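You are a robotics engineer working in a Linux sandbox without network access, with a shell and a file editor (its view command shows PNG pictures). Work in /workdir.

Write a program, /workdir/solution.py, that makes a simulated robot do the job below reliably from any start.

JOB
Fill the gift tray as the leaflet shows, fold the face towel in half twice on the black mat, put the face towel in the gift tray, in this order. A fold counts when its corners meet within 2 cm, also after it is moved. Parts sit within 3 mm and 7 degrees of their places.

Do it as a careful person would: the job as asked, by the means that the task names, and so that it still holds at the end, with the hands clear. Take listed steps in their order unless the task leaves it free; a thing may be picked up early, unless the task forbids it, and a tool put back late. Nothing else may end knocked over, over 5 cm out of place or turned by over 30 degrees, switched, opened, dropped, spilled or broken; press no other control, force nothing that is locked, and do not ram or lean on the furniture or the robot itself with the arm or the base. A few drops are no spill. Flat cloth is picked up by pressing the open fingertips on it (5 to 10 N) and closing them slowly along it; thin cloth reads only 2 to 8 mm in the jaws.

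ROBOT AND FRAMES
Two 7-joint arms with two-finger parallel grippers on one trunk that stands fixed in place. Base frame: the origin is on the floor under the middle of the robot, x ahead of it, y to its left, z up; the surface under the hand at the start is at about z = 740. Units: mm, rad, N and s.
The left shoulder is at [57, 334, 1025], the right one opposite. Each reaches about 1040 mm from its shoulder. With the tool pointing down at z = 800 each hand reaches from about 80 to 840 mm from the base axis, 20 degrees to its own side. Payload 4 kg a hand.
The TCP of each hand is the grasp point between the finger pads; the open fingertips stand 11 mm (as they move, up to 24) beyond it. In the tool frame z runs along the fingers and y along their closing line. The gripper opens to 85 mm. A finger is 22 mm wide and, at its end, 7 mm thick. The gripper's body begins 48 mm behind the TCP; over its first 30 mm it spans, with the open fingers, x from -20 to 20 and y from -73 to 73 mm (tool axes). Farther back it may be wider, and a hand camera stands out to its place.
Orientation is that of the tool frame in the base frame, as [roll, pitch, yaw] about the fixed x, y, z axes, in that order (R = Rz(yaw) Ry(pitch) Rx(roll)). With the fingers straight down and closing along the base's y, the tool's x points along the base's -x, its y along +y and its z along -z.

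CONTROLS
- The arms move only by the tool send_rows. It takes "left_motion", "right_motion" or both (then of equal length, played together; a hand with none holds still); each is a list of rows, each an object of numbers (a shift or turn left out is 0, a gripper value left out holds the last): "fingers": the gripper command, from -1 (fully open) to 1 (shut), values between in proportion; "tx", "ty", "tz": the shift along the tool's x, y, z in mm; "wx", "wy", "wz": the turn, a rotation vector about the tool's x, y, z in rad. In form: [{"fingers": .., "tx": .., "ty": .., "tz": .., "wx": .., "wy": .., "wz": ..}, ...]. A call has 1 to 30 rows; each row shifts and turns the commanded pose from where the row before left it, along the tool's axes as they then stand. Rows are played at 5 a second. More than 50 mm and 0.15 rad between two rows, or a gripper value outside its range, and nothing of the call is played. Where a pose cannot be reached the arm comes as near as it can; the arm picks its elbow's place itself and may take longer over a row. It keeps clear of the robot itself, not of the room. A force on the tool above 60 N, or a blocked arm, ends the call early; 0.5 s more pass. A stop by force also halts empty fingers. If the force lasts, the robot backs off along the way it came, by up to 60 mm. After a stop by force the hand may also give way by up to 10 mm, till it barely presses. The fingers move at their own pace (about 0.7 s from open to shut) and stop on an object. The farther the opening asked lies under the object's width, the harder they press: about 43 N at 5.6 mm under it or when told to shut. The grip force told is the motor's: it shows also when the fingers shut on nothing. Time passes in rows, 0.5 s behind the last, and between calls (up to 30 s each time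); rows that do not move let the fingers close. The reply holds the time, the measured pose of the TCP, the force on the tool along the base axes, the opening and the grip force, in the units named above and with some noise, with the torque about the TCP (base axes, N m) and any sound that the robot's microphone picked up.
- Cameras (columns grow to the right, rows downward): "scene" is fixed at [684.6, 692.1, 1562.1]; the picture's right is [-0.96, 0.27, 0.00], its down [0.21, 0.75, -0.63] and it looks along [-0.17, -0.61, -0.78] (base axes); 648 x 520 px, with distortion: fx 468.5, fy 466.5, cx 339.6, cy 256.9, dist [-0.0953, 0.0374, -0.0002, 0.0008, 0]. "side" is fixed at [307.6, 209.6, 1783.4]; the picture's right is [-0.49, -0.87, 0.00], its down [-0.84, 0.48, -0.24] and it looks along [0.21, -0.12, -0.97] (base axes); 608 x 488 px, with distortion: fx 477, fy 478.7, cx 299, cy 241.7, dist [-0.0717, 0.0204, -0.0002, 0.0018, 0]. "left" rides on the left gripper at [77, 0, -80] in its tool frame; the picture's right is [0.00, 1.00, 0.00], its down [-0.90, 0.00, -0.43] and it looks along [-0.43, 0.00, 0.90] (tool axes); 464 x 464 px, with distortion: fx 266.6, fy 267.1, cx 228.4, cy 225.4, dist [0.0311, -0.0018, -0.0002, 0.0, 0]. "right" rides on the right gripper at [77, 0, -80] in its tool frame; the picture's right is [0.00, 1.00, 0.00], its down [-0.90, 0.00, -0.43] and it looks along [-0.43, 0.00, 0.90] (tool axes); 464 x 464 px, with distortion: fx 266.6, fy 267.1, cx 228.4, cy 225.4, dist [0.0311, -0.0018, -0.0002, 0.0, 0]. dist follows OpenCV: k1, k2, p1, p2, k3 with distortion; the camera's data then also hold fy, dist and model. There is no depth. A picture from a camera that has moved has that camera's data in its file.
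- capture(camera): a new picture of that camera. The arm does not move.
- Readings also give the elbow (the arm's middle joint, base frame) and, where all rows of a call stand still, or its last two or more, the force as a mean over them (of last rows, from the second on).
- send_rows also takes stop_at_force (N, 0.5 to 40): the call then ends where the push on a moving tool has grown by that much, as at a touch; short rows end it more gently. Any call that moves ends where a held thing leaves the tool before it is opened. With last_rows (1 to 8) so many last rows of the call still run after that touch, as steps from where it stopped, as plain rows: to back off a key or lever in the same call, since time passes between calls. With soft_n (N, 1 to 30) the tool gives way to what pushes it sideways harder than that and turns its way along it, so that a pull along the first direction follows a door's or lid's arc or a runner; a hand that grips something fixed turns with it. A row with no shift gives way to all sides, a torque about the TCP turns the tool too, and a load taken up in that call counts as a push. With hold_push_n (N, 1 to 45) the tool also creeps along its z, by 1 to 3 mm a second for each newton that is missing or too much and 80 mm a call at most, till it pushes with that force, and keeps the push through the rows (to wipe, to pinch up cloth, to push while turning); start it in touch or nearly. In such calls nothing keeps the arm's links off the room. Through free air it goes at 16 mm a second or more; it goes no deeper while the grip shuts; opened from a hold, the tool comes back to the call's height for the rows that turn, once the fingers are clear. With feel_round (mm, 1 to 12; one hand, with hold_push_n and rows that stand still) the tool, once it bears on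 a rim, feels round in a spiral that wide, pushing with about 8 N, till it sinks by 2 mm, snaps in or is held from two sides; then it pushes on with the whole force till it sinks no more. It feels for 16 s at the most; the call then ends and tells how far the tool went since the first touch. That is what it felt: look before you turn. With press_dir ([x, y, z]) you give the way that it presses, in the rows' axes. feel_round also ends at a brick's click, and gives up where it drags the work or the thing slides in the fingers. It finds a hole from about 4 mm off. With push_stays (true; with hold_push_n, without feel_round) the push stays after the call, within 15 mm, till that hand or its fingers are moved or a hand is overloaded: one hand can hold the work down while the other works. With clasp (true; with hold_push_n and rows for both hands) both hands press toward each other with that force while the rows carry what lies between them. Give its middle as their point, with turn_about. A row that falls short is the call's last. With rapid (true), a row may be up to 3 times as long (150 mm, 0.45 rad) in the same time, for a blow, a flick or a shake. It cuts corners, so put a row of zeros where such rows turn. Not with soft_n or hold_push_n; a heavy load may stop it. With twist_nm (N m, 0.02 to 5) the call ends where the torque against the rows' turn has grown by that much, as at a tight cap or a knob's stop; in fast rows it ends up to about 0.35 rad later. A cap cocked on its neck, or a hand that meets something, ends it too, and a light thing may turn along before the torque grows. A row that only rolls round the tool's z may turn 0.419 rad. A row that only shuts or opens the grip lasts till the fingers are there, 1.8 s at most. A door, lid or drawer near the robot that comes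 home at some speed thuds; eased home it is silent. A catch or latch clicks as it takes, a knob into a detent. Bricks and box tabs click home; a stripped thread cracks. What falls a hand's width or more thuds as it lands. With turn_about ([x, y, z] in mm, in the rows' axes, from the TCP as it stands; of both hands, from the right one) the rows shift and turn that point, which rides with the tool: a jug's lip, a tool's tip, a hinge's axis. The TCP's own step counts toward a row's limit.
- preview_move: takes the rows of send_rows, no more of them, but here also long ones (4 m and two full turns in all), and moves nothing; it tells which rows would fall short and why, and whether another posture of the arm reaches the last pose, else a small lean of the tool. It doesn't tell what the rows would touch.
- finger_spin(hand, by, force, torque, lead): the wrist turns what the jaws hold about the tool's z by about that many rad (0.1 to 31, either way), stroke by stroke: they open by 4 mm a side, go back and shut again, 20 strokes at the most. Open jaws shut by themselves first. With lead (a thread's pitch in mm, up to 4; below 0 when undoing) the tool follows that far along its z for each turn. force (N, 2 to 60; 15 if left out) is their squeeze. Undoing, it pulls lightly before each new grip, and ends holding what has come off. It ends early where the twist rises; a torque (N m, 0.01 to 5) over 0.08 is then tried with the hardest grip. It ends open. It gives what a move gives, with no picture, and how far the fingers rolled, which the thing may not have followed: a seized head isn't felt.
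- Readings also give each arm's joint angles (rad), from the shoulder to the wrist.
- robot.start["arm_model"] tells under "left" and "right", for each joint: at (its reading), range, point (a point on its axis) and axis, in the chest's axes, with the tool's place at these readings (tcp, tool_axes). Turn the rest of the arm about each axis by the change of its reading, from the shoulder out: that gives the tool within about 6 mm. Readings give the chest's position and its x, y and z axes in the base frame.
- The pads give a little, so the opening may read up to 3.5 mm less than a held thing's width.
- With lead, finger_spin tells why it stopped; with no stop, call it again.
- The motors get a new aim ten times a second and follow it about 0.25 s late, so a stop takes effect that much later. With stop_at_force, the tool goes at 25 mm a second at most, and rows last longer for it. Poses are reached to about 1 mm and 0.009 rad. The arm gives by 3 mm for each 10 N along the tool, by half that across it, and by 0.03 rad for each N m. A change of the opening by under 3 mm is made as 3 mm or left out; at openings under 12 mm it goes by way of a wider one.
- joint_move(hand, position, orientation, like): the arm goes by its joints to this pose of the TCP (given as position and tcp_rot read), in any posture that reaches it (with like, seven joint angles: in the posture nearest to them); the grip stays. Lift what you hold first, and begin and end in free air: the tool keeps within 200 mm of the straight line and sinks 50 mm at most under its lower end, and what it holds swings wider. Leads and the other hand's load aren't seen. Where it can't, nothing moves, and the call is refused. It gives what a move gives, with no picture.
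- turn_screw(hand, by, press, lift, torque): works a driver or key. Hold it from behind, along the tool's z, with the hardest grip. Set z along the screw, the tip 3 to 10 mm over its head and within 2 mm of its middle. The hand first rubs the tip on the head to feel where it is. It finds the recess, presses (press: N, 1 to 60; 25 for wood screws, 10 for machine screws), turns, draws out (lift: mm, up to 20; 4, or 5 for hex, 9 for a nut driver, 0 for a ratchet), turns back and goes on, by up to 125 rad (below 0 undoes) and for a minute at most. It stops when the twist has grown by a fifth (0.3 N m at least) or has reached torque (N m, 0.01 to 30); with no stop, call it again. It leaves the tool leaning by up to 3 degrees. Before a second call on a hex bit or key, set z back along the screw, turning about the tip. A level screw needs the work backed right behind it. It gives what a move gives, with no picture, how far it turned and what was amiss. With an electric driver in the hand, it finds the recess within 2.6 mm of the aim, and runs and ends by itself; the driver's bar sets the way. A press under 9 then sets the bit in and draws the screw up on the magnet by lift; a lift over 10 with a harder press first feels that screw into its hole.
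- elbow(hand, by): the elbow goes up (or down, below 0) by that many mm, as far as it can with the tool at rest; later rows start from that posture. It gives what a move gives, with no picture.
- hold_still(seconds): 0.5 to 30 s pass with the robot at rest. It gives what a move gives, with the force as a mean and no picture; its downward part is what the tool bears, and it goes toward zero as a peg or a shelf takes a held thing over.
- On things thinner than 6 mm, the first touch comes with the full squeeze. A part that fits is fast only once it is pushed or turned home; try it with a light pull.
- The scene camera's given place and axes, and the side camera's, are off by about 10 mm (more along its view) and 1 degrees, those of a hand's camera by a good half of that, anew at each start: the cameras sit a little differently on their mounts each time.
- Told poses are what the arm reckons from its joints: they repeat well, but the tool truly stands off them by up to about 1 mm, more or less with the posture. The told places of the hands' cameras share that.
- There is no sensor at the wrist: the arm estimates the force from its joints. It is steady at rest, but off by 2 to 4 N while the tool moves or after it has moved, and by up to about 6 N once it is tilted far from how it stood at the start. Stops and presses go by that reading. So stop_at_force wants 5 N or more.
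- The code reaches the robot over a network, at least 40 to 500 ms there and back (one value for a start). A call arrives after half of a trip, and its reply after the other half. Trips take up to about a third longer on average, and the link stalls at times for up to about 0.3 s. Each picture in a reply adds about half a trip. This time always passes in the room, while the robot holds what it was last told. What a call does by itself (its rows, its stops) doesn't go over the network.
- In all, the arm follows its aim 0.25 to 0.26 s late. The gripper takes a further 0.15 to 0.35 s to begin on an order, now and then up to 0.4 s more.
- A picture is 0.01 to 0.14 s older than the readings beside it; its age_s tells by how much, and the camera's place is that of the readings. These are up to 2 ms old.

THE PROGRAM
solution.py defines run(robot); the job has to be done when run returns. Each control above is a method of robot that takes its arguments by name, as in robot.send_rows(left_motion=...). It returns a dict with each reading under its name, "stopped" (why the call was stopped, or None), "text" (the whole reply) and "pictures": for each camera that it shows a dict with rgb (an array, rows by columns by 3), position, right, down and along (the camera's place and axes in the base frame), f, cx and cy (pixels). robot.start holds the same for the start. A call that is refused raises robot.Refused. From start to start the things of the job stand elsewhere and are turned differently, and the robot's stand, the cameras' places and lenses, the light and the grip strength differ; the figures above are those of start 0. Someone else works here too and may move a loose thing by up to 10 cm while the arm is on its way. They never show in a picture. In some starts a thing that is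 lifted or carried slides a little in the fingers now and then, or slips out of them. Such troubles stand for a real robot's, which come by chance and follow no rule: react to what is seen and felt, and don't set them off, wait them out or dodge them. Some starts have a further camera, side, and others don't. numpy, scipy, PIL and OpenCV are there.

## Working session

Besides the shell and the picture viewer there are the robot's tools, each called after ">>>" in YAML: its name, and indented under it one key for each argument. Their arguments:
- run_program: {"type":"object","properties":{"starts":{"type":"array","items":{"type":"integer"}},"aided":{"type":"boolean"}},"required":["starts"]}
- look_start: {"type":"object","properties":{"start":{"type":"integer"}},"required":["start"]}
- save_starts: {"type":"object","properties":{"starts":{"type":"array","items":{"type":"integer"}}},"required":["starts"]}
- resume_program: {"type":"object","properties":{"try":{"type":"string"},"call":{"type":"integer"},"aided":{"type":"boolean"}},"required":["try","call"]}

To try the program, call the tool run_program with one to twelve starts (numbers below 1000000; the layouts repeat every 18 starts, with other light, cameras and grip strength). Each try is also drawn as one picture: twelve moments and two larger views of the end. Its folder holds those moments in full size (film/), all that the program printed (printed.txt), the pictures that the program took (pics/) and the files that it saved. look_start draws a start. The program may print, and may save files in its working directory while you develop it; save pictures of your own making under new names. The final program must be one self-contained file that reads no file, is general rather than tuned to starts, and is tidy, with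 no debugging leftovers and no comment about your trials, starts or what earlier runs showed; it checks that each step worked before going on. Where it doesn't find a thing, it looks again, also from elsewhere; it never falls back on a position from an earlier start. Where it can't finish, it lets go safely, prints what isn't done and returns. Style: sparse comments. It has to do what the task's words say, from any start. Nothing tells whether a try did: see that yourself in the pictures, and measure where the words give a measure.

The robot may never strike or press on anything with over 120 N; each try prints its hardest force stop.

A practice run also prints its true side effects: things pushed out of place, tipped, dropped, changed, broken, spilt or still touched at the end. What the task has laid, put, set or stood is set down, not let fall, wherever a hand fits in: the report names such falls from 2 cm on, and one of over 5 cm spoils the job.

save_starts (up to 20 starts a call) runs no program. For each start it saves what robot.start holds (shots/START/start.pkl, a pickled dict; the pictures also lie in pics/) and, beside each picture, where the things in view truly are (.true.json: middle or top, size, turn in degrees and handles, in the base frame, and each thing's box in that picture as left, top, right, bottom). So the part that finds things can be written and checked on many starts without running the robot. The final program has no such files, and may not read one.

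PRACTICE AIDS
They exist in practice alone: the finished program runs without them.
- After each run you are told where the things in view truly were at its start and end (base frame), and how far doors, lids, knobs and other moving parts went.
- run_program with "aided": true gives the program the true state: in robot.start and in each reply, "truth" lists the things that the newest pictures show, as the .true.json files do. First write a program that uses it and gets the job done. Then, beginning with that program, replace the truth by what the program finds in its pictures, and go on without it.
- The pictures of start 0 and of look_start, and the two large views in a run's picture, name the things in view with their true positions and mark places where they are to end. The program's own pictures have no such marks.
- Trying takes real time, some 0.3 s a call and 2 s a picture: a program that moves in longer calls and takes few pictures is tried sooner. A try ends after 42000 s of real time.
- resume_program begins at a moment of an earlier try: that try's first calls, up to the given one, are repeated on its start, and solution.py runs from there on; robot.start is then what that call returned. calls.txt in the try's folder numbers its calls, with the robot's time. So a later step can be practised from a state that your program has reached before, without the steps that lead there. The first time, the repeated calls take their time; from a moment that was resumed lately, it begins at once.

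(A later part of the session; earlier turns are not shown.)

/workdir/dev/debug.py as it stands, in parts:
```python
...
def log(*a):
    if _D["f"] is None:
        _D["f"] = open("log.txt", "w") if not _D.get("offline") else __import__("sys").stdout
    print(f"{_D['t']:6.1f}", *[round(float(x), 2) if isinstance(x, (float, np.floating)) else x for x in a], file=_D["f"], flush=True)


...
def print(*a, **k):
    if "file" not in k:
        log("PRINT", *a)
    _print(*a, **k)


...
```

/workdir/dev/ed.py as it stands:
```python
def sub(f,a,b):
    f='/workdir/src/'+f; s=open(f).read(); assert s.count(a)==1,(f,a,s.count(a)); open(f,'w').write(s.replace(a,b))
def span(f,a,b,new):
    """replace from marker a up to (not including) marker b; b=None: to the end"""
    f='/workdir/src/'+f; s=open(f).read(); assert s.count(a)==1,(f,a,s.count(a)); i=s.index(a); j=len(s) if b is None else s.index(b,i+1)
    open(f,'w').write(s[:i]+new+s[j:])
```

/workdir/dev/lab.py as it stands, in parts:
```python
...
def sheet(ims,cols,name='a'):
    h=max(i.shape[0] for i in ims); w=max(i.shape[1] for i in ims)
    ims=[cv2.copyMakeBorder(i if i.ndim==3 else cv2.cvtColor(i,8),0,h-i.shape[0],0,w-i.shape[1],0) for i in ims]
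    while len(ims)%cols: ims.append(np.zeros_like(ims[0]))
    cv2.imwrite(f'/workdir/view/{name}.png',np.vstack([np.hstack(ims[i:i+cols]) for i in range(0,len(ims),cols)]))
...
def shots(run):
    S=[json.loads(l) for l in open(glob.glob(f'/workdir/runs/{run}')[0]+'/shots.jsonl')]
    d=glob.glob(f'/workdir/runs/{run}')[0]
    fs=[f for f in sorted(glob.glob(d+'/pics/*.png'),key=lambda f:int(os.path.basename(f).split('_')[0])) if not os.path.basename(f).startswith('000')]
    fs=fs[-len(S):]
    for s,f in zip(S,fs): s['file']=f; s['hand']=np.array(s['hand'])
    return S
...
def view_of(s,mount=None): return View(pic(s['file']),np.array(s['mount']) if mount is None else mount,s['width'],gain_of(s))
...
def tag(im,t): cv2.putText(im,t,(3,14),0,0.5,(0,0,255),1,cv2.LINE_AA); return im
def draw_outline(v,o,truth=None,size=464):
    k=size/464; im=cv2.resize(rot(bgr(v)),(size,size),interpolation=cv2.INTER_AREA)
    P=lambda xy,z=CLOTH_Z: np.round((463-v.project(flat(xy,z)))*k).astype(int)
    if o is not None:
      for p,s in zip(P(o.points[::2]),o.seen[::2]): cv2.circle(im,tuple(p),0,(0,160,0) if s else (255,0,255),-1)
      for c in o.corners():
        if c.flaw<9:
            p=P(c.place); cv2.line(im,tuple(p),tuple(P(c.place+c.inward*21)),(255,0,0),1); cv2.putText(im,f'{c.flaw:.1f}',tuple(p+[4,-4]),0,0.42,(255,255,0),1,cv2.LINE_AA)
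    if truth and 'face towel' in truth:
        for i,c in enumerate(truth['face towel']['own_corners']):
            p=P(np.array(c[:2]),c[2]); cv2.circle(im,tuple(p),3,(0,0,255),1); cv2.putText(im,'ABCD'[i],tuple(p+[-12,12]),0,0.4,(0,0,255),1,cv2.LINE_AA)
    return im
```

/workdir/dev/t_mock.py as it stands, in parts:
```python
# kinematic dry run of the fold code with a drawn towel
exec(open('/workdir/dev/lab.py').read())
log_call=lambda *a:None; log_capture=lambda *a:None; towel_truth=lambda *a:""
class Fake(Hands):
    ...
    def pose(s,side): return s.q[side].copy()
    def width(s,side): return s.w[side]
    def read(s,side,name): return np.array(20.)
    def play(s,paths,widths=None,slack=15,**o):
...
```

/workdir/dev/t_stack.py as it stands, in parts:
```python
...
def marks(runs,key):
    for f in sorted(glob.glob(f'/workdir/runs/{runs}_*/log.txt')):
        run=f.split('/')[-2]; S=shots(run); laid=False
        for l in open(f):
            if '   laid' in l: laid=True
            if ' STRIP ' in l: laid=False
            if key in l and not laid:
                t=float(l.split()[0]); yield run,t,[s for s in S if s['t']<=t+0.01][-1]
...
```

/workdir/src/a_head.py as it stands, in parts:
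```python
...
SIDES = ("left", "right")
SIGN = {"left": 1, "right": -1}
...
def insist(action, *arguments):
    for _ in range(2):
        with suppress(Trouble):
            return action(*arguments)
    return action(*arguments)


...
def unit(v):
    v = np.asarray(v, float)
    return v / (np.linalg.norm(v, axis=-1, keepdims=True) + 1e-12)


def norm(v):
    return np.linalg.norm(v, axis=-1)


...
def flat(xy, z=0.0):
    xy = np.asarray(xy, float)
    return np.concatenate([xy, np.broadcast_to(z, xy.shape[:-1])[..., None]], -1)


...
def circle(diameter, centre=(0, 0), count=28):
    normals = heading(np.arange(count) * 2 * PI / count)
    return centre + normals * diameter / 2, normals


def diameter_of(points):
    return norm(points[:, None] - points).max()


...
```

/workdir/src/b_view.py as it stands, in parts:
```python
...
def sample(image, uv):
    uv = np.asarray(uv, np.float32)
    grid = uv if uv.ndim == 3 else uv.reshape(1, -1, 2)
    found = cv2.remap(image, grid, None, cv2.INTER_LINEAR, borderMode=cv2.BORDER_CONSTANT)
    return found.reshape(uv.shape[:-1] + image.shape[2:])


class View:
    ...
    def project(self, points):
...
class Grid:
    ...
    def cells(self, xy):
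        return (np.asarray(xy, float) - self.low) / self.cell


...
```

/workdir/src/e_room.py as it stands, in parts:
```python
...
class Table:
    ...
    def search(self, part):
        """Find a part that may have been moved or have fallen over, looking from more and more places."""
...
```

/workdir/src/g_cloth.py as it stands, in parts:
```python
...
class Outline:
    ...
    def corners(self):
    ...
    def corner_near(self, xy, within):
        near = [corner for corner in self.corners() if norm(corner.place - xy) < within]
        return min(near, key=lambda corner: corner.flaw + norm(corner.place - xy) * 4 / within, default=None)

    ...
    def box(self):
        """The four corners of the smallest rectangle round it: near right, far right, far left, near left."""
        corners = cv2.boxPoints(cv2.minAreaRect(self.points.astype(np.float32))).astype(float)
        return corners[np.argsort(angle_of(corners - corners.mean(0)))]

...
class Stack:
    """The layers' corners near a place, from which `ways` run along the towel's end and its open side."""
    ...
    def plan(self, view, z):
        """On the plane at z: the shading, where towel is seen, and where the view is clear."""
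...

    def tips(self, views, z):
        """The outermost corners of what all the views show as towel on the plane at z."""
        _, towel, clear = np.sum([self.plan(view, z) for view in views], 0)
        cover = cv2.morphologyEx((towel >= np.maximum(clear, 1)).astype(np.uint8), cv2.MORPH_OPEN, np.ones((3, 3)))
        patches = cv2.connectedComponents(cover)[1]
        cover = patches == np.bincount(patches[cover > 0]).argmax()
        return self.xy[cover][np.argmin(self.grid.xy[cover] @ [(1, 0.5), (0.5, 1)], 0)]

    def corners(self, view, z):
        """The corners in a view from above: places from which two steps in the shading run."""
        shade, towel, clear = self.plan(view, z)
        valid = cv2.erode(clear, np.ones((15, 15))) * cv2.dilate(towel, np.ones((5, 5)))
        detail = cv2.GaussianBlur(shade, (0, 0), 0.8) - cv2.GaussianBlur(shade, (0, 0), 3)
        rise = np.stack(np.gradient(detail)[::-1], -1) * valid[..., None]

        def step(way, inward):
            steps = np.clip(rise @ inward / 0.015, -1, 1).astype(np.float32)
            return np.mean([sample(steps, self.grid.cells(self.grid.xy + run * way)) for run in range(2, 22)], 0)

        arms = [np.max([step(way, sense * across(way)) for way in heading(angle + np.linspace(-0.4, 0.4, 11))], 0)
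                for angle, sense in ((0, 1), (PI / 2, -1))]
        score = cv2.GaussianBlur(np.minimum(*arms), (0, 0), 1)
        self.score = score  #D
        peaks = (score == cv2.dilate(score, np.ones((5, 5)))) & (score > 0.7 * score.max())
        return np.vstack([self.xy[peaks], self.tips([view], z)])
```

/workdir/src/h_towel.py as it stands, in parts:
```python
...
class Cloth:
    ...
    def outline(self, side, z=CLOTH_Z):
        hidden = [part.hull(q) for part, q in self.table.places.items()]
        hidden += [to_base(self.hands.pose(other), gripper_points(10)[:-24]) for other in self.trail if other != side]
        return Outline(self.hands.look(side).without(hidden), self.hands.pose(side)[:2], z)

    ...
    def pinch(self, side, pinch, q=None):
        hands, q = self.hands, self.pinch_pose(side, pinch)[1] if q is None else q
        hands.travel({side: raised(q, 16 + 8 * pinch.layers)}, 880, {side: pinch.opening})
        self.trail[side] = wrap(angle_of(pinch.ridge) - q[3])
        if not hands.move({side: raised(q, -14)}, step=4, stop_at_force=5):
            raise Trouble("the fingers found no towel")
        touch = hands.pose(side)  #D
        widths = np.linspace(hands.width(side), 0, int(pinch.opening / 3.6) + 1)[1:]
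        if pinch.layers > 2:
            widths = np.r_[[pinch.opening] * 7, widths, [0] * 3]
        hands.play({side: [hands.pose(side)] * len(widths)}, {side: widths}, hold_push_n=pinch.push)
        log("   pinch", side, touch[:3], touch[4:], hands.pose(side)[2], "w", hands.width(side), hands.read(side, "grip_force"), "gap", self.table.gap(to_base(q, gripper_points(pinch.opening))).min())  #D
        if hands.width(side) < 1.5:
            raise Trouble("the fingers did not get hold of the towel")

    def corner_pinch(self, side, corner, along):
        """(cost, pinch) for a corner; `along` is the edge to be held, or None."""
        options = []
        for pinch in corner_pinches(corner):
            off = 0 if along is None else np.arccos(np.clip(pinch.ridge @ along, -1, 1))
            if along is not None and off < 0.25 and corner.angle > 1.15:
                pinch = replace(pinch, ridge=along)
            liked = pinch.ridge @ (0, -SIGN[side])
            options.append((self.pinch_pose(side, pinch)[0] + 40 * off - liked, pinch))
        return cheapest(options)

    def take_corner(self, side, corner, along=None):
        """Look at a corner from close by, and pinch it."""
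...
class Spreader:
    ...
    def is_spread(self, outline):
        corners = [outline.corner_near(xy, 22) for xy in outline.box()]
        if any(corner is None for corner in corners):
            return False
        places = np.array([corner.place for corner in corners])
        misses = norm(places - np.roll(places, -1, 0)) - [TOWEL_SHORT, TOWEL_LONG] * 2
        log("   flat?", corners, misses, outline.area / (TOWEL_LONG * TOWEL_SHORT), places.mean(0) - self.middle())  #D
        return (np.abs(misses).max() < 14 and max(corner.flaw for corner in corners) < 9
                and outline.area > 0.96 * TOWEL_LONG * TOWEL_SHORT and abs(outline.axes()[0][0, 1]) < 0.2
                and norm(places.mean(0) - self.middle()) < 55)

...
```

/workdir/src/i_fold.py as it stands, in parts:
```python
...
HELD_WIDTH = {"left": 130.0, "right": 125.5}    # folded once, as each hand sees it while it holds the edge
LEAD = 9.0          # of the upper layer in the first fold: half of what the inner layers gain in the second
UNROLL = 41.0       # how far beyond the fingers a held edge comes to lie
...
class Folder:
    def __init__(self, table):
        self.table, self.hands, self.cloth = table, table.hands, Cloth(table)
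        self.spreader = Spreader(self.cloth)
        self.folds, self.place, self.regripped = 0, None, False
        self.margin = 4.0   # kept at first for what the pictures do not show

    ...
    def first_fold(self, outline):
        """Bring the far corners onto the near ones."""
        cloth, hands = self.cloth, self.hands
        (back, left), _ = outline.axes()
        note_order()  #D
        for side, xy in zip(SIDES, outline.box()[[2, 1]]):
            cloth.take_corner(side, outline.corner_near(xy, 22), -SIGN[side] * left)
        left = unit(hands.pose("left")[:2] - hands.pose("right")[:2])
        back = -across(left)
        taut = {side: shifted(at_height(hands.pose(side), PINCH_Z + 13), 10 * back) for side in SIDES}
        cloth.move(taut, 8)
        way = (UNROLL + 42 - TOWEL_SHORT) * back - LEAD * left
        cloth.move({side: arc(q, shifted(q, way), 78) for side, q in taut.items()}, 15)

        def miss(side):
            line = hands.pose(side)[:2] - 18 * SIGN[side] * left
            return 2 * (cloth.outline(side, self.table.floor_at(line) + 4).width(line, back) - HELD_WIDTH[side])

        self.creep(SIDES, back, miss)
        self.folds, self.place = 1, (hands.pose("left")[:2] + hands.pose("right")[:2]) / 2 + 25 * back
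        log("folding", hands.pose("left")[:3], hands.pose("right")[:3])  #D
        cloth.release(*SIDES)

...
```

```bash
cd /workdir; cat > dev/t_stack2.py <<'E'
exec(open('/workdir/dev/lab.py').read())
def stacks(runs):
    for f in sorted(glob.glob(f'/workdir/runs/{runs}_*/log.txt')):
        run=f.split('/')[-2]; S=shots(run)
        for l in open(f):
            if ' STACK ' in l:
                t=float(l.split()[0]); n=int(l.split()[2]); place,ways,floor,k=json.loads(l[l.index('['):l.index(' est')])
                got=[s for s in S if s['t']<=t+0.01][-(1 if k==1 else 3):]
                T=[s for s in S if s['t']<=t+0.01 and 'face towel' in (s['truth'] or {})][-1]['truth']
                C=np.array(T['face towel']['own_corners']); C=C[np.argsort(norm(C[:,:2]-place))[:n]]
                yield ('strip' if n==2 else 'mat' if floor<743 else 'tray'),run,t,Stack(np.array(place),np.array(ways)),floor,n,got,C[np.argsort(C[:,2])]
def show(st,im,P,C,t=''):
    im=cv2.resize(im,None,fx=2,fy=2)[:160,:160].copy(); im=im if im.ndim==3 else cv2.cvtColor(im,8)
    px=lambda p:tuple((2*st.grid.cells((p[:2]-st.place)@st.ways.T)+1).astype(int))
    for p in P: cv2.circle(im,px(p),4,(0,0,255),1)
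    for p in C: cv2.circle(im,px(p),1,(255,0,0),-1)
    cv2.circle(im,px(C[0]),2,(0,200,0),-1)
    return tag(im,t)
rect=lambda st,v,z:(np.clip(sample(v.rgb,v.project(flat(st.xy,z)))[...,::-1],0,1)*255).astype(np.uint8)
R={}
for runs in sys.argv[2:]:
  for kind,run,t,st,floor,n,got,C in stacks(runs):
    V=[view_of(s) for s in got]; P=st.corners(V[0],floor+4.5*n); Q=st.tips(V[1:],floor+4) if V[1:] else P[:0]
    mx,est=diameter_of(C[:,:2]),diameter_of(np.vstack([P,Q]))
    R.setdefault(kind,[]).append((mx,est,[show(st,rect(st,V[0],floor+4.5*n),P,C,f'{run[-2:]} {mx:.0f}:{est:.0f}')]+[show(st,rect(st,v,floor+4),Q,C) for v in V[1:]]))
for k,r in R.items(): print(k,' '.join(f'{a:.0f}:{b:.0f}' for a,b,_ in sorted(r,key=lambda r:-r[0])))
sheet(sum((r[2] for r in sorted(R[sys.argv[1]],key=lambda r:-abs(min(r[0],30)-min(r[1],30)))[:12]),[]),9)
E
python dev/t_stack2.py tray 042 >/dev/null
python - <<'E'
import re,glob,json,numpy as np
X=[]
for f in sorted(glob.glob('/workdir/runs/042_*/log.txt')+glob.glob('/workdir/runs/038_*/log.txt')):
    for l in open(f):
        if ' overview ' in l and 'TRUE' in l:
            c=np.array(json.loads(re.search(r'TRUE (\S+)',l)[1]))[:,:2]
        if 'flat?' in l: F=c; H=None
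        if '   creep' in l and 'TRUE' in l and l.count('] [')>=2: H=np.array(json.loads(re.search(r'TRUE (\S+)',l)[1]))[:,:2]
        if ' STRIP ' in l and H is not None:
            a=np.array([list(map(int,m.split())) for m in re.findall(r'\((-?\d+ -?\d+ -?\d+)\)',l)])
            d=F-F.mean(0); o=np.argsort(np.arctan2(d[:,1],d[:,0])); q=F[o]; h=H[o]; left=q[2]-q[1]; left=left/np.linalg.norm(left)
            X.append((9 if '042_' in f else 11,(q[1]+q[2]-q[0]-q[3])@left/2,(h[1]+h[2]-h[0]-h[3])@left/2,(h[0]+h[3]-q[0]-q[3])@left/2,a[:,1].mean()))
X=np.array(X); np.set_printoptions(precision=2,suppress=True)
print('lead, skew, held, bottom moved, result'); print(X.mean(0),X.std(0)); print(np.corrcoef(X.T))
A=np.c_[X[:,:2],np.ones(len(X))]; k=np.linalg.lstsq(A,X[:,-1],rcond=None)[0]; print(k,(A@k-X[:,-1]).std())
E
```

```text
lead, skew, held, bottom moved, result
[ 10.11   2.18 -10.81   1.94  -9.08] [0.99 6.56 4.34 3.16 4.05]
[[ 1.   -0.12 -0.36 -0.12 -0.32]
 [-0.12  1.    0.77  0.91  0.77]
 [-0.36  0.77  1.    0.55  0.81]
 [-0.12  0.91  0.55  1.    0.58]
 [-0.32  0.77  0.81  0.58  1.  ]]
[-0.96  0.46 -0.37] 2.4115269218271136
```

View /workdir/view/a.png

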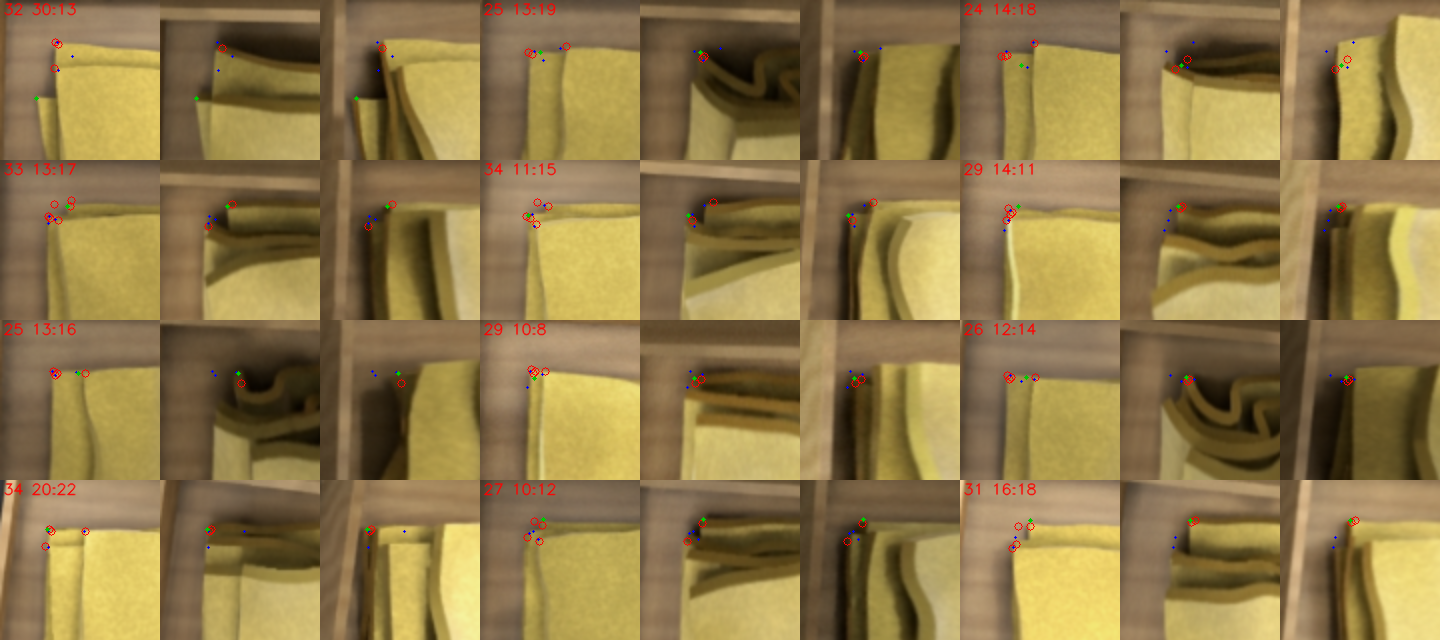

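```bash
cd /workdir; cat > /tmp/e.py <<'E'
exec(open('/workdir/dev/ed.py').read())
sub('g_cloth.py','''        return np.vstack([self.xy[peaks], self.tips([view], z)])
''','''        cover = self.cover([view], z)
        jutting = (cover * valid > 0) & (cv2.GaussianBlur(cover.astype(np.float32), (0, 0), 2.5) < 0.43)
        return self.xy[peaks | (jutting & (self.grid.xy.max(-1) < 45))]
''')
span('g_cloth.py','    def tips(','    def corners(self, view','''    def cover(self, views, z):
        """The patch of the plane at z that all the views show as towel."""
        _, towel, clear = np.sum([self.plan(view, z) for view in views], 0)
        cover = cv2.morphologyEx((towel >= np.maximum(clear, 1)).astype(np.uint8), cv2.MORPH_OPEN, np.ones((3, 3)))
        patches = cv2.connectedComponents(cover)[1]
        return patches == np.bincount(patches[cover > 0]).argmax()

    def tips(self, views, z):
        cover = self.cover(views, z)
        return self.xy[cover][np.argmin(self.grid.xy[cover] @ [(1, 0.5), (0.5, 1)], 0)]

''')
sub('i_fold.py','LEAD = 9.0  ','LEAD = 11.0 ')
span('i_fold.py','''        for side, xy in zip(SIDES, outline.box()''','''        left = unit(hands''','''        corners = [outline.corner_near(xy, 22) for xy in outline.box()]
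        skew = np.dot((-0.5, 0.5, 0.5, -0.5), [corner.place for corner in corners])     # of the far side from the near
        for side, corner in zip(SIDES, (corners[2], corners[1])):
            cloth.take_corner(side, corner, -SIGN[side] * left)
''')
sub('i_fold.py','''* back - LEAD * left
''','''* back - (LEAD + skew @ left / 2) * left
        log("   skew", skew @ left)  #D
''')
E
python /tmp/e.py; python dev/t_stack2.py tray 042; python dev/t_stack.py tray 038;python dev/t_stack2.py strip 042 >/dev/null; cp view/a.png view/b.png; python dev/t_stack2.py mat 042 >/dev/null;  python -c "
import cv2,numpy as np
cv2.imwrite('view/a.png',np.vstack([cv2.imread('view/b.png')[:160],cv2.imread('view/a.png')[:160]]))"; awk '$1>1780' runs/042_start131/log.txt | grep -E "pinch|lifted|pressed" | cut -c1-150;  grep -E "pinched|lifted|slipped|get hold" -B1 runs/042_start128/log.txt | grep -v "^--" | cut -c1-130 | tail -12
```

```text
strip 19:21 17:16 16:15 16:18 15:16 15:15 15:10 15:15 14:15 14:14 14:15 14:3 13:12 13:12 13:13 13:15 13:14 13:14 13:14 13:15 12:14 12:13 12:14 12:13 12:7 11:11 11:2 11:12 11:13 10:7 10:12 9:12 9:6 9:10 9:10 9:2 9:9 9:12 9:9 8:7 8:2 7:6 7:0 7:7 7:2 7:0 6:2 6:7 6:0 6:7 5:4 5:2 4:2 4:0 4:2 3:1 3:3 3:0 2:2 2:1 2:1 1:2
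mat 26:15 26:2 19:19 18:15 18:12 18:0 17:17 17:21 16:18 16:15 16:17 15:16 15:16 15:17 15:17 14:8 14:7 14:11 14:9 13:12 13:14 13:11 13:14 12:14 12:2 11:8 11:10 10:11 9:8 9:6 9:9
tray 30:30 20:22 19:17 18:18 18:17 16:18 16:17 14:19 14:11 13:19 13:17 13:16 12:14 12:13 12:14 11:15 11:12 10:12 10:8 10:10
35:16 24:11 23:24 22:22 22:22 21:18 20:15 20:19 18:20 18:20 18:13 17:16 17:16 16:16 16:9 16:17 15:14 13:8 13:9 12:13 12:12 12:10 11:13 11:7 10:12 10:9 10:5 10:10 9:8 8:7 8:8
1806.1    pinch right [500.2 -19.3 766.2] [-0.01  0.23] 775.9 w 10.1 43.0 gap 26.96
1806.1    pinched [473 -26 753] (0 0 6) (3 -3 12) (0 9 47) MAX 12
1808.2    lifted 9.4
1812.0    pressed [503.5  -15.9  778.4    0.04  -0.     0.25] 9.4 [ 0.5 -1.2  6.5]
1840.1    pinch right [503.3 -33.7 766.8] [-0.03  0.23] 775.9 w 14.0 41.5 gap 21.34
1840.1    pinched [480 -36 761] (-1 -3 -5) (5 -12 -1) (-12 2 39) MAX 22
1842.2    lifted 13.3
1866.2    pressed [ 654.2  -200.5   787.2    -4.46   -0.05   -0.01] 11.9 [1.3 1.2 6.2]
 691.3 STOP stopped in row 14 (right hand): the held thing left the tool; the commanded pose is now the measured one
 691.3 PRINT face towel: it slipped out of the fingers
1306.2 STOP stopped in row 20 (right hand): the held thing left the tool; the commanded pose is now the measured one
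1306.2 PRINT face towel: it slipped out of the fingers
1432.9    pinch left [405.6 100.7 772.3] [0. 0.] 771.2 w 0.0 6.9 gap 170.69
1432.9 PRINT face towel: the fingers did not get hold of the towel
1924.8 STOP stopped in row 19 (right hand): the held thing left the tool; the commanded pose is now the measured one
1924.8 PRINT face towel: it slipped out of the fingers
```

View /workdir/view/a.png

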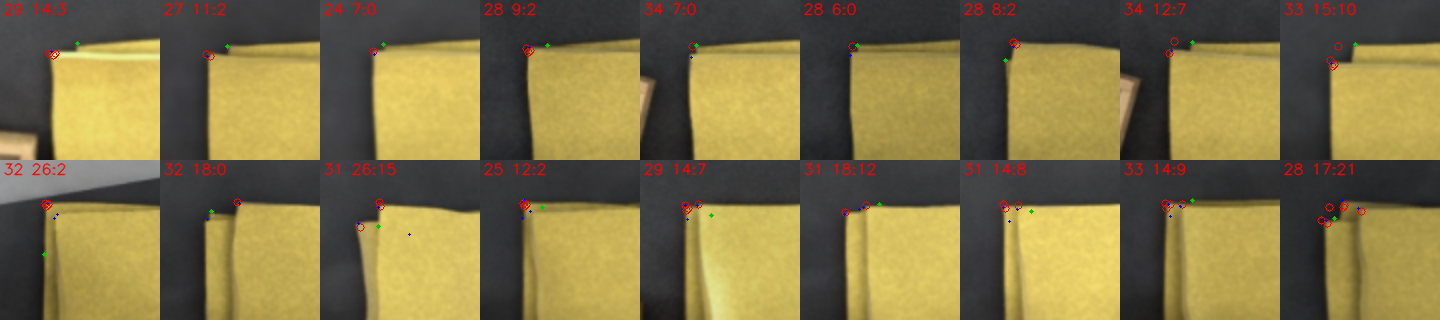

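```bash
cd /workdir; cat > /tmp/e.py <<'E'
exec(open('/workdir/dev/ed.py').read())
sub('g_cloth.py','''2.5) < 0.43)
        return self.xy[peaks | (jutting & (self.grid.xy.max(-1) < 45))]''','''2.5) < 0.46)
        return np.vstack([self.xy[peaks | (jutting & (self.grid.xy.max(-1) < 45))], self.tips([view], z)])''')
E
python /tmp/e.py; python dev/t_stack2.py tray 042; python dev/t_stack.py tray 038; for f in runs/04[12]_*; do for t in $(grep -B1 "face towel: it slipped" $f/log.txt | grep STOP | awk '{print $1}'); do echo -n "${f: -3} $(grep "^ *$t STOP" $f/log.txt | cut -c20-40) "; grep "^ *$t" $f/moves.txt | head -1| cut -c1-190; done; done | sed 's/\[[^]]*\]//g' | cut -c1-140
```

```text
strip 19:21 17:16 16:15 16:18 15:16 15:15 15:16 15:15 14:17 14:14 14:15 14:3 13:14 13:12 13:13 13:15 13:14 13:14 13:16 13:18 12:14 12:13 12:14 12:13 12:14 11:11 11:13 11:12 11:13 10:9 10:12 9:12 9:12 9:10 9:10 9:2 9:12 9:16 9:9 8:7 8:11 7:6 7:8 7:7 7:4 7:6 6:8 6:7 6:6 6:7 5:7 5:2 4:3 4:3 4:2 3:3 3:4 3:3 2:4 2:3 2:3 1:3
mat 26:16 26:2 19:19 18:21 18:12 18:20 17:17 17:21 16:18 16:19 16:19 15:17 15:16 15:17 15:19 14:8 14:7 14:11 14:9 13:12 13:14 13:11 13:16 12:15 12:2 11:8 11:10 10:11 9:8 9:6 9:9
tray 30:31 20:22 19:20 18:18 18:17 16:18 16:17 14:19 14:11 13:19 13:17 13:16 12:14 12:13 12:14 11:15 11:12 10:12 10:8 10:10
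35:17 24:11 23:24 22:22 22:22 21:18 20:15 20:19 18:20 18:20 18:13 17:17 17:16 16:17 16:16 16:17 15:14 13:8 13:9 12:13 12:12 12:12 11:13 11:7 10:12 10:9 10:5 10:10 9:14 8:7 8:8
112  in row 6 (left hand) 112  in row 9 (right hand 112  in row 12 (right han 112  in row 12 (left hand 115  in row 14 (right han 116  in ro
123  in row 20 (right han 123  in row 6 (left hand) 123  in row 14 (right han 123  in row 8 (right hand 124  in row 9 (left hand) 124  in ro
```

```bash
cd /workdir; grep -n "def log_call" -A22 dev/debug.py | cut -c1-220; grep -n -B2 -A1 -E "^ *[0-9]+.*(691\.[0-9]|1306\.[0-9]) " runs/042_start128/calls.txt | cut -c1-200 | head -10;  awk '$1>684 && $1<700' runs/042_start128/moves.txt | cut -c1-200;  awk '$1>1300 && $1<1310' runs/042_start128/moves.txt | cut -c1-200; awk '$1>512 && $1<640' runs/042_start132/log.txt | cut -c1-150
```

```text
20:def log_call(hands, paths, k, options):
21-    r = hands.readings
22-    _D["n"] += 1
23-    _take_truth(r)
24-    with open("moves.txt", "a") as f:
25-        for s, p in paths.items():
26-            print(_D["n"], r["t"], s, hands.pose(s), "miss", hands.pose(s) - p[k], "w", r[s + "_grip_width"], r[s + "_grip_force"], "F", r[s + "_ft_force"], "j", r[s + "_joint angles"], "elbow", r[s + "_elbow"], optio
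27-    if r["stopped"] and "as was asked" not in r["stopped"]:
28-        log("STOP", r["stopped"][:200])
29-    for l in r["text"].split("\n"):
30-        if any(w in l.lower() for w in ("sound", "thud", "fell short", "short", "click")):
31-            log("TEXT", l[:250])
32-
33-
34-def log_capture(hands, side, reply):
35-    _D["n"] += 1
36-    _take_truth(reply)
37-    with open("shots.jsonl", "a") as f:
38-        print(_json.dumps({"n": _D["n"], "t": _D["t"], "side": side, "mount": hands.mount[side].tolist(), "hand": hands.pose(side).tolist(), "width": hands.width(side), "truth": _D["truth"]}), file=f)
39-
40-
41-def error(part, q):
42-    t = _D["truth"].get(part.name)
310-310 682.9 s send_rows
311-311 686.6 s send_rows
312:312 691.3 s send_rows
313-313 694.7 s send_rows
--
567-567 1296.1 s send_rows
568-568 1299.9 s send_rows
569:569 1306.2 s send_rows
570-570 1310.1 s send_rows
--
685 1661.7 left [ 450.1   -79.7  1187.1     2.67    0.04   -0.05] miss [ 0.    0.25 -2.9  -0.   -0.01 -0.  ] w 4.9 17.8 F [-0.6, 1.8, -0.8] j [0.92, 0.691, 0.506, 0.415, -0.375, 2.007, -0.236] elbow [
686 1667.0 left [317.8  298.1  965.3    2.68   0.     0.  ] miss [-0.16  0.51  0.3  -0.    0.    0.  ] w 4.9 16.6 F [0.3, -1.1, -0.8] j [0.836, -0.04, 0.7, 2.175, 0.035, 0.993, 0.309] elbow [57.1, 344
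687 1670.2 right [426.5 -13.7 961.6   0.    0.   -0. ] miss [-0.47  0.18  1.6   0.    0.   -0.  ] w 85.0 0.0 F [-1.2, 0.5, 0.7] j [0.494, 0.513, -0.339, 1.489, 0.18, 1.171, 2.279] elbow [243.1, -238.0
689 1674.4 right [414.2   24.3  880.    -1.85  -0.     0.  ] miss [ 0.88  0.21  0.   -0.   -0.    0.  ] w 85.0 0.1 F [-0.5, 0.4, 1.8] j [0.871, 0.614, 0.143, 1.567, -0.103, 0.967, 0.595] elbow [221.0,
691 1676.5 right [411.1   19.7  792.6   -1.87  -0.     0.  ] miss [-0.49 -0.83  0.1  -0.   -0.    0.  ] w 35.7 0.1 F [-2.7, -0.6, 2.1] j [0.852, 0.74, 0.115, 1.667, -0.12, 0.738, 0.597] elbow [250.9, 
692 1679.0 right [411.9   20.8  768.8   -1.87  -0.     0.  ] miss [ 0.31  0.27 14.3   0.   -0.    0.  ] w 36.0 0.3 F [-1.1, -0.5, 3.4] j [0.843, 0.787, 0.103, 1.674, -0.122, 0.688, 0.6] elbow [261.9, 
693 1683.8 right [410.9   22.2  769.5   -1.86  -0.     0.  ] miss [-1.    1.4   0.7   0.01  0.   -0.  ] w 4.5 23.9 F [-2.7, 1.5, 7.7] j [0.848, 0.785, 0.103, 1.672, -0.117, 0.689, 0.599] elbow [261.0,
694 1685.2 right [411.1   21.   805.8   -1.86  -0.     0.  ] miss [ 0.2 -1.2 -3.7  0.   0.   0. ] w 4.5 24.0 F [-0.3, -1.1, 0.4] j [0.848, 0.719, 0.106, 1.655, -0.103, 0.773, 0.59] elbow [248.0, -125.
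695 1688.0 left [ 390.3   249.7  1010.4     2.34    0.     -0.  ] miss [ 0.2  -0.35  0.4  -0.    0.   -0.  ] w 4.9 17.1 F [0.1, 0.6, -0.8] j [0.819, 0.126, 0.665, 1.869, -0.087, 1.175, 0.675] elbow [1
695 1688.0 right [ 389.    -60.2  1010.7    -2.34    0.     -0.  ] miss [-1.1   1.04  0.7  -0.    0.   -0.  ] w 4.5 23.8 F [1.1, 0.0, -0.4] j [0.899, 0.312, 0.286, 1.609, -0.089, 1.232, 0.206] elbow [
696 1691.0 left [ 389.8   284.9  1010.4     2.34    0.     -0.  ] miss [-0.3  -0.15  0.4   0.    0.   -0.  ] w 4.9 17.1 F [-0.3, -0.6, -0.5] j [0.75, 0.108, 0.693, 1.888, -0.079, 1.171, 0.768] elbow [
696 1691.0 right [ 390.7   -96.2  1009.     -2.34    0.     -0.  ] miss [ 0.6   0.04 -1.   -0.    0.   -0.  ] w 4.5 23.8 F [1.3, 1.5, 0.0] j [0.843, 0.267, 0.298, 1.677, -0.08, 1.208, 0.272] elbow [13
697 1696.5 left [540.7  285.   776.5    2.34  -0.     0.  ] miss [ 0.6   0.05  0.   -0.01 -0.    0.  ] w 4.9 16.6 F [-1.0, 0.4, 1.6] j [0.415, 0.798, 0.51, 1.728, -0.527, 0.759, 1.161] elbow [340.0, 2
697 1696.5 right [538.9  -95.5  776.2   -2.33  -0.     0.01] miss [-1.2   0.65 -0.3   0.01 -0.    0.01] w 4.5 23.4 F [-1.4, -0.7, 0.2] j [0.571, 0.836, 0.206, 1.531, -0.22, 0.799, 0.532] elbow [326.0,
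698 1699.7 left [540.4  285.1  776.7    2.34  -0.     0.  ] miss [-0.3  0.1  0.2  0.  -0.  -0. ] w 44.8 0.0 F [-0.9, 0.5, 1.3] j [0.415, 0.798, 0.51, 1.728, -0.525, 0.761, 1.161] elbow [340.0, 213.0, 
699 1701.5 left [540.9  284.9  812.9    2.34  -0.     0.  ] miss [ 0.5 -0.2  0.2 -0.   0.  -0. ] w 44.8 0.0 F [-1.3, 1.5, -2.3] j [0.435, 0.733, 0.539, 1.71, -0.478, 0.834, 1.124] elbow [320.0, 216.0,
 512.5 overview 45637.12 [[403, -85], [534, -87], [540, 283], [410, 286]] [<408,-83 @46 f0.6>, <409,275 @-43 f1.1>, <533,-86 @132 f3.2>, <535,286 @-13
 512.5 STRIP [130.48 370.29] 360.12 [124.83 124.76] 0.94 R (1 -1 15) L (2 0 12)
 515.9 STACK 2 [[407.30476530789, -82.2233761817837], [[0.017917375416105934, 0.9998394709443076], [0.9998394688911152, -0.017917489989325356]], 742.0
 519.1 STACK 2 [[409.9808449463002, 276.5146834622997], [[-0.017917375416105934, -0.9998394709443076], [0.9998394688911152, -0.017917489989325356]], 7
 528.5    pinch left [461.8 261.9 767.5] [ 0.  -0.1] 770.4 w 12.6 13.8 gap 89.68
 528.5    ends [407.3  -82.22] [409.98 276.51] TRUE [[407,-66,745],[409,-66,760],[416,258,781],[420,284,746]] open 0.5 top 781.0 sides [15,325,44,350]
 532.9    lower corner [408.09 -38.23] [408.06 -43.97] TRUE [[408,-38,745],[410,-38,760],[414,92,888],[420,123,867]] open 0.3 top 888.0 sides [15,182,
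 535.8    creep [3.37] [460.7   7.8] TRUE [[408,-38,745],[409,-38,758],[414,0,800],[416,33,776]] open 0.28 top 800.0 sides [13,57,41,78]
 535.8 folding [460.7   7.8 794.5]
 545.4 tray [ 542.43 -227.04  771.5     2.95    0.01    0.01] 0.88 err [ 0.4 -1.   0.5] 0.3
 550.3 overview 22705.92 [[405, -41], [536, -41], [536, 140], [405, 140]] [<406,141 @-47 f1.5>, <537,-36 @138 f2.9>, <537,133 @-140 f3.1>, <408,-41 @4
 550.3 PACKET [131.2 180.8] 179.1 [129.82 129.55] 0.96 [408 -38 745] (0 0 7) (4 -2 12) (-4 14 24) MAX 18
 552.2 STACK 4 [[404.70000001293283, -41.19999895328362], [[0.0, 0.9999999999999944], [0.999999999999992, -2.9075433770581103e-08]], 742.0, 1] est 17.
 562.5 STOP stopped in row 14 (right hand): the held thing left the tool; the commanded pose is now the measured one
 562.5 PRINT face towel: it slipped out of the fingers
 574.5 overview 24408.32 [[406, -53], [542, -49], [537, 138], [401, 135]] [<542,-43 @139 f2.4>, <403,135 @-45 f2.9>, <536,133 @-136 f3.8>, <413,-52 @5
 574.5    flat? [<413,-52 @52 f5.3>, <542,-43 @139 f2.4>, <536,133 @-136 f3.8>, <403,135 @-45 f2.9>] [-120.22 -174.59 -116.8  -162.79] 0.28 [-52.63 -5
 577.9 corner left <403,135 @-45 f2.9> <402,139 @-46 f1.8> nearest D off [ -5. 169.] z 768.0
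 585.0    pinch left [417.2 118.6 777.7] [ 0.01 -0.  ] 776.7 w 13.7 18.8 gap 124.76
 617.3 overview 22314.24 [[480, 49], [582, 159], [450, 282], [347, 172]] [<570,143 @168 f2.3>, <437,267 @-87 f2.5>, <353,173 @5 f4.8>, <497,84 @112 f6
 619.7 corner left <570,143 @168 f2.3> <574,149 @170 f0.6> nearest B off [77. 69.] z 745.0
 627.0    pinch left [550.7 149.7 779.9] [ 0. -0.] 774.0 w 4.1 19.6 gap 144.92
 639.9 tail [490.35 169.25] 161.88 None TRUE [[557,196,745],[539,196,745],[348,390,846],[400,424,886]] open 0.32 top 964.0 sides [18,290,74,311]
```

```bash
cd /workdir; for f in runs/04[12]_*; do for t in $(grep -B1 "face towel: it slipped" $f/log.txt | grep STOP | awk '{print $1}'); do awk -v t=$t -v s=${f: -3} '$2==t {match($0,/ w [^F]*F/); print s,t,$3,substr($0,RSTART,RLENGTH-1), ($0~/hold_push/?"PINCH":"")}' $f/moves.txt; done; done | grep PINCH | tr '\n' ';'; grep -c "face towel: it slipped" runs/04[12]_*/log.txt | awk -F: '{s+=$2} END{print s}'
```

```text
112 553.9 left  w 18.8 0.1  PINCH;112 587.5 right  w 5.5 6.8  PINCH;112 838.9 right  w 38.3 1.1  PINCH;115 1079.4 right  w 52.9 0.9  PINCH;116 628.0 left  w 24.5 0.1  PINCH;116 770.8 left  w 32.9 1.0  PINCH;116 1261.7 left  w 13.6 0.0  PINCH;120 641.2 right  w 31.9 1.1  PINCH;120 667.1 left  w 4.8 6.0  PINCH;123 827.2 right  w 32.1 0.7  PINCH;123 944.6 left  w 20.9 0.0  PINCH;123 1267.1 right  w 49.6 1.0  PINCH;123 1973.0 right  w 12.0 0.0  PINCH;124 1179.0 left  w 5.6 4.6  PINCH;124 1330.9 right  w 10.0 0.1  PINCH;127 1212.5 left  w 22.5 0.7  PINCH;128 691.3 right  w 51.4 0.6  PINCH;128 1306.2 right  w 31.5 0.7  PINCH;128 1924.8 right  w 36.0 0.7  PINCH;132 562.5 right  w 58.1 0.5  PINCH;132 766.7 left  w 35.9 0.1  PINCH;132 1076.2 left  w 39.2 0.7  PINCH;132 1311.8 right  w 5.9 4.8  PINCH;25
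```

```bash
cd /workdir; cat > /tmp/e.py <<'E'
exec(open('/workdir/dev/ed.py').read())
span('h_towel.py','''        widths = np.linspace(hands.width(side), 0, int(pinch''','''        log("   pinch"''','''        insist(self.gather, side, pinch)
''')
sub('h_towel.py','''    def corner_pinch(self''','''    def gather(self, side, pinch):
        """Close the fingers slowly while they press on the cloth."""
        opening = self.hands.width(side)
        widths = np.linspace(opening, 0, max(round(opening / 3.6), 1) + 1)[1:]
        if pinch.layers > 2:
            widths = np.r_[[opening] * 7, widths, [0] * 3]
        self.hands.play({side: [self.hands.pose(side)] * len(widths)}, {side: widths}, hold_push_n=pinch.push)

    def corner_pinch(self''')
sub('i_fold.py','self.margin = 4.0','self.margin = 3.0')
E
python /tmp/e.py; python dev/t_mock.py 2>&1 | grep -E "ROLL|True|Error" | wc -l; dev/mk.sh
```

```text
7
```

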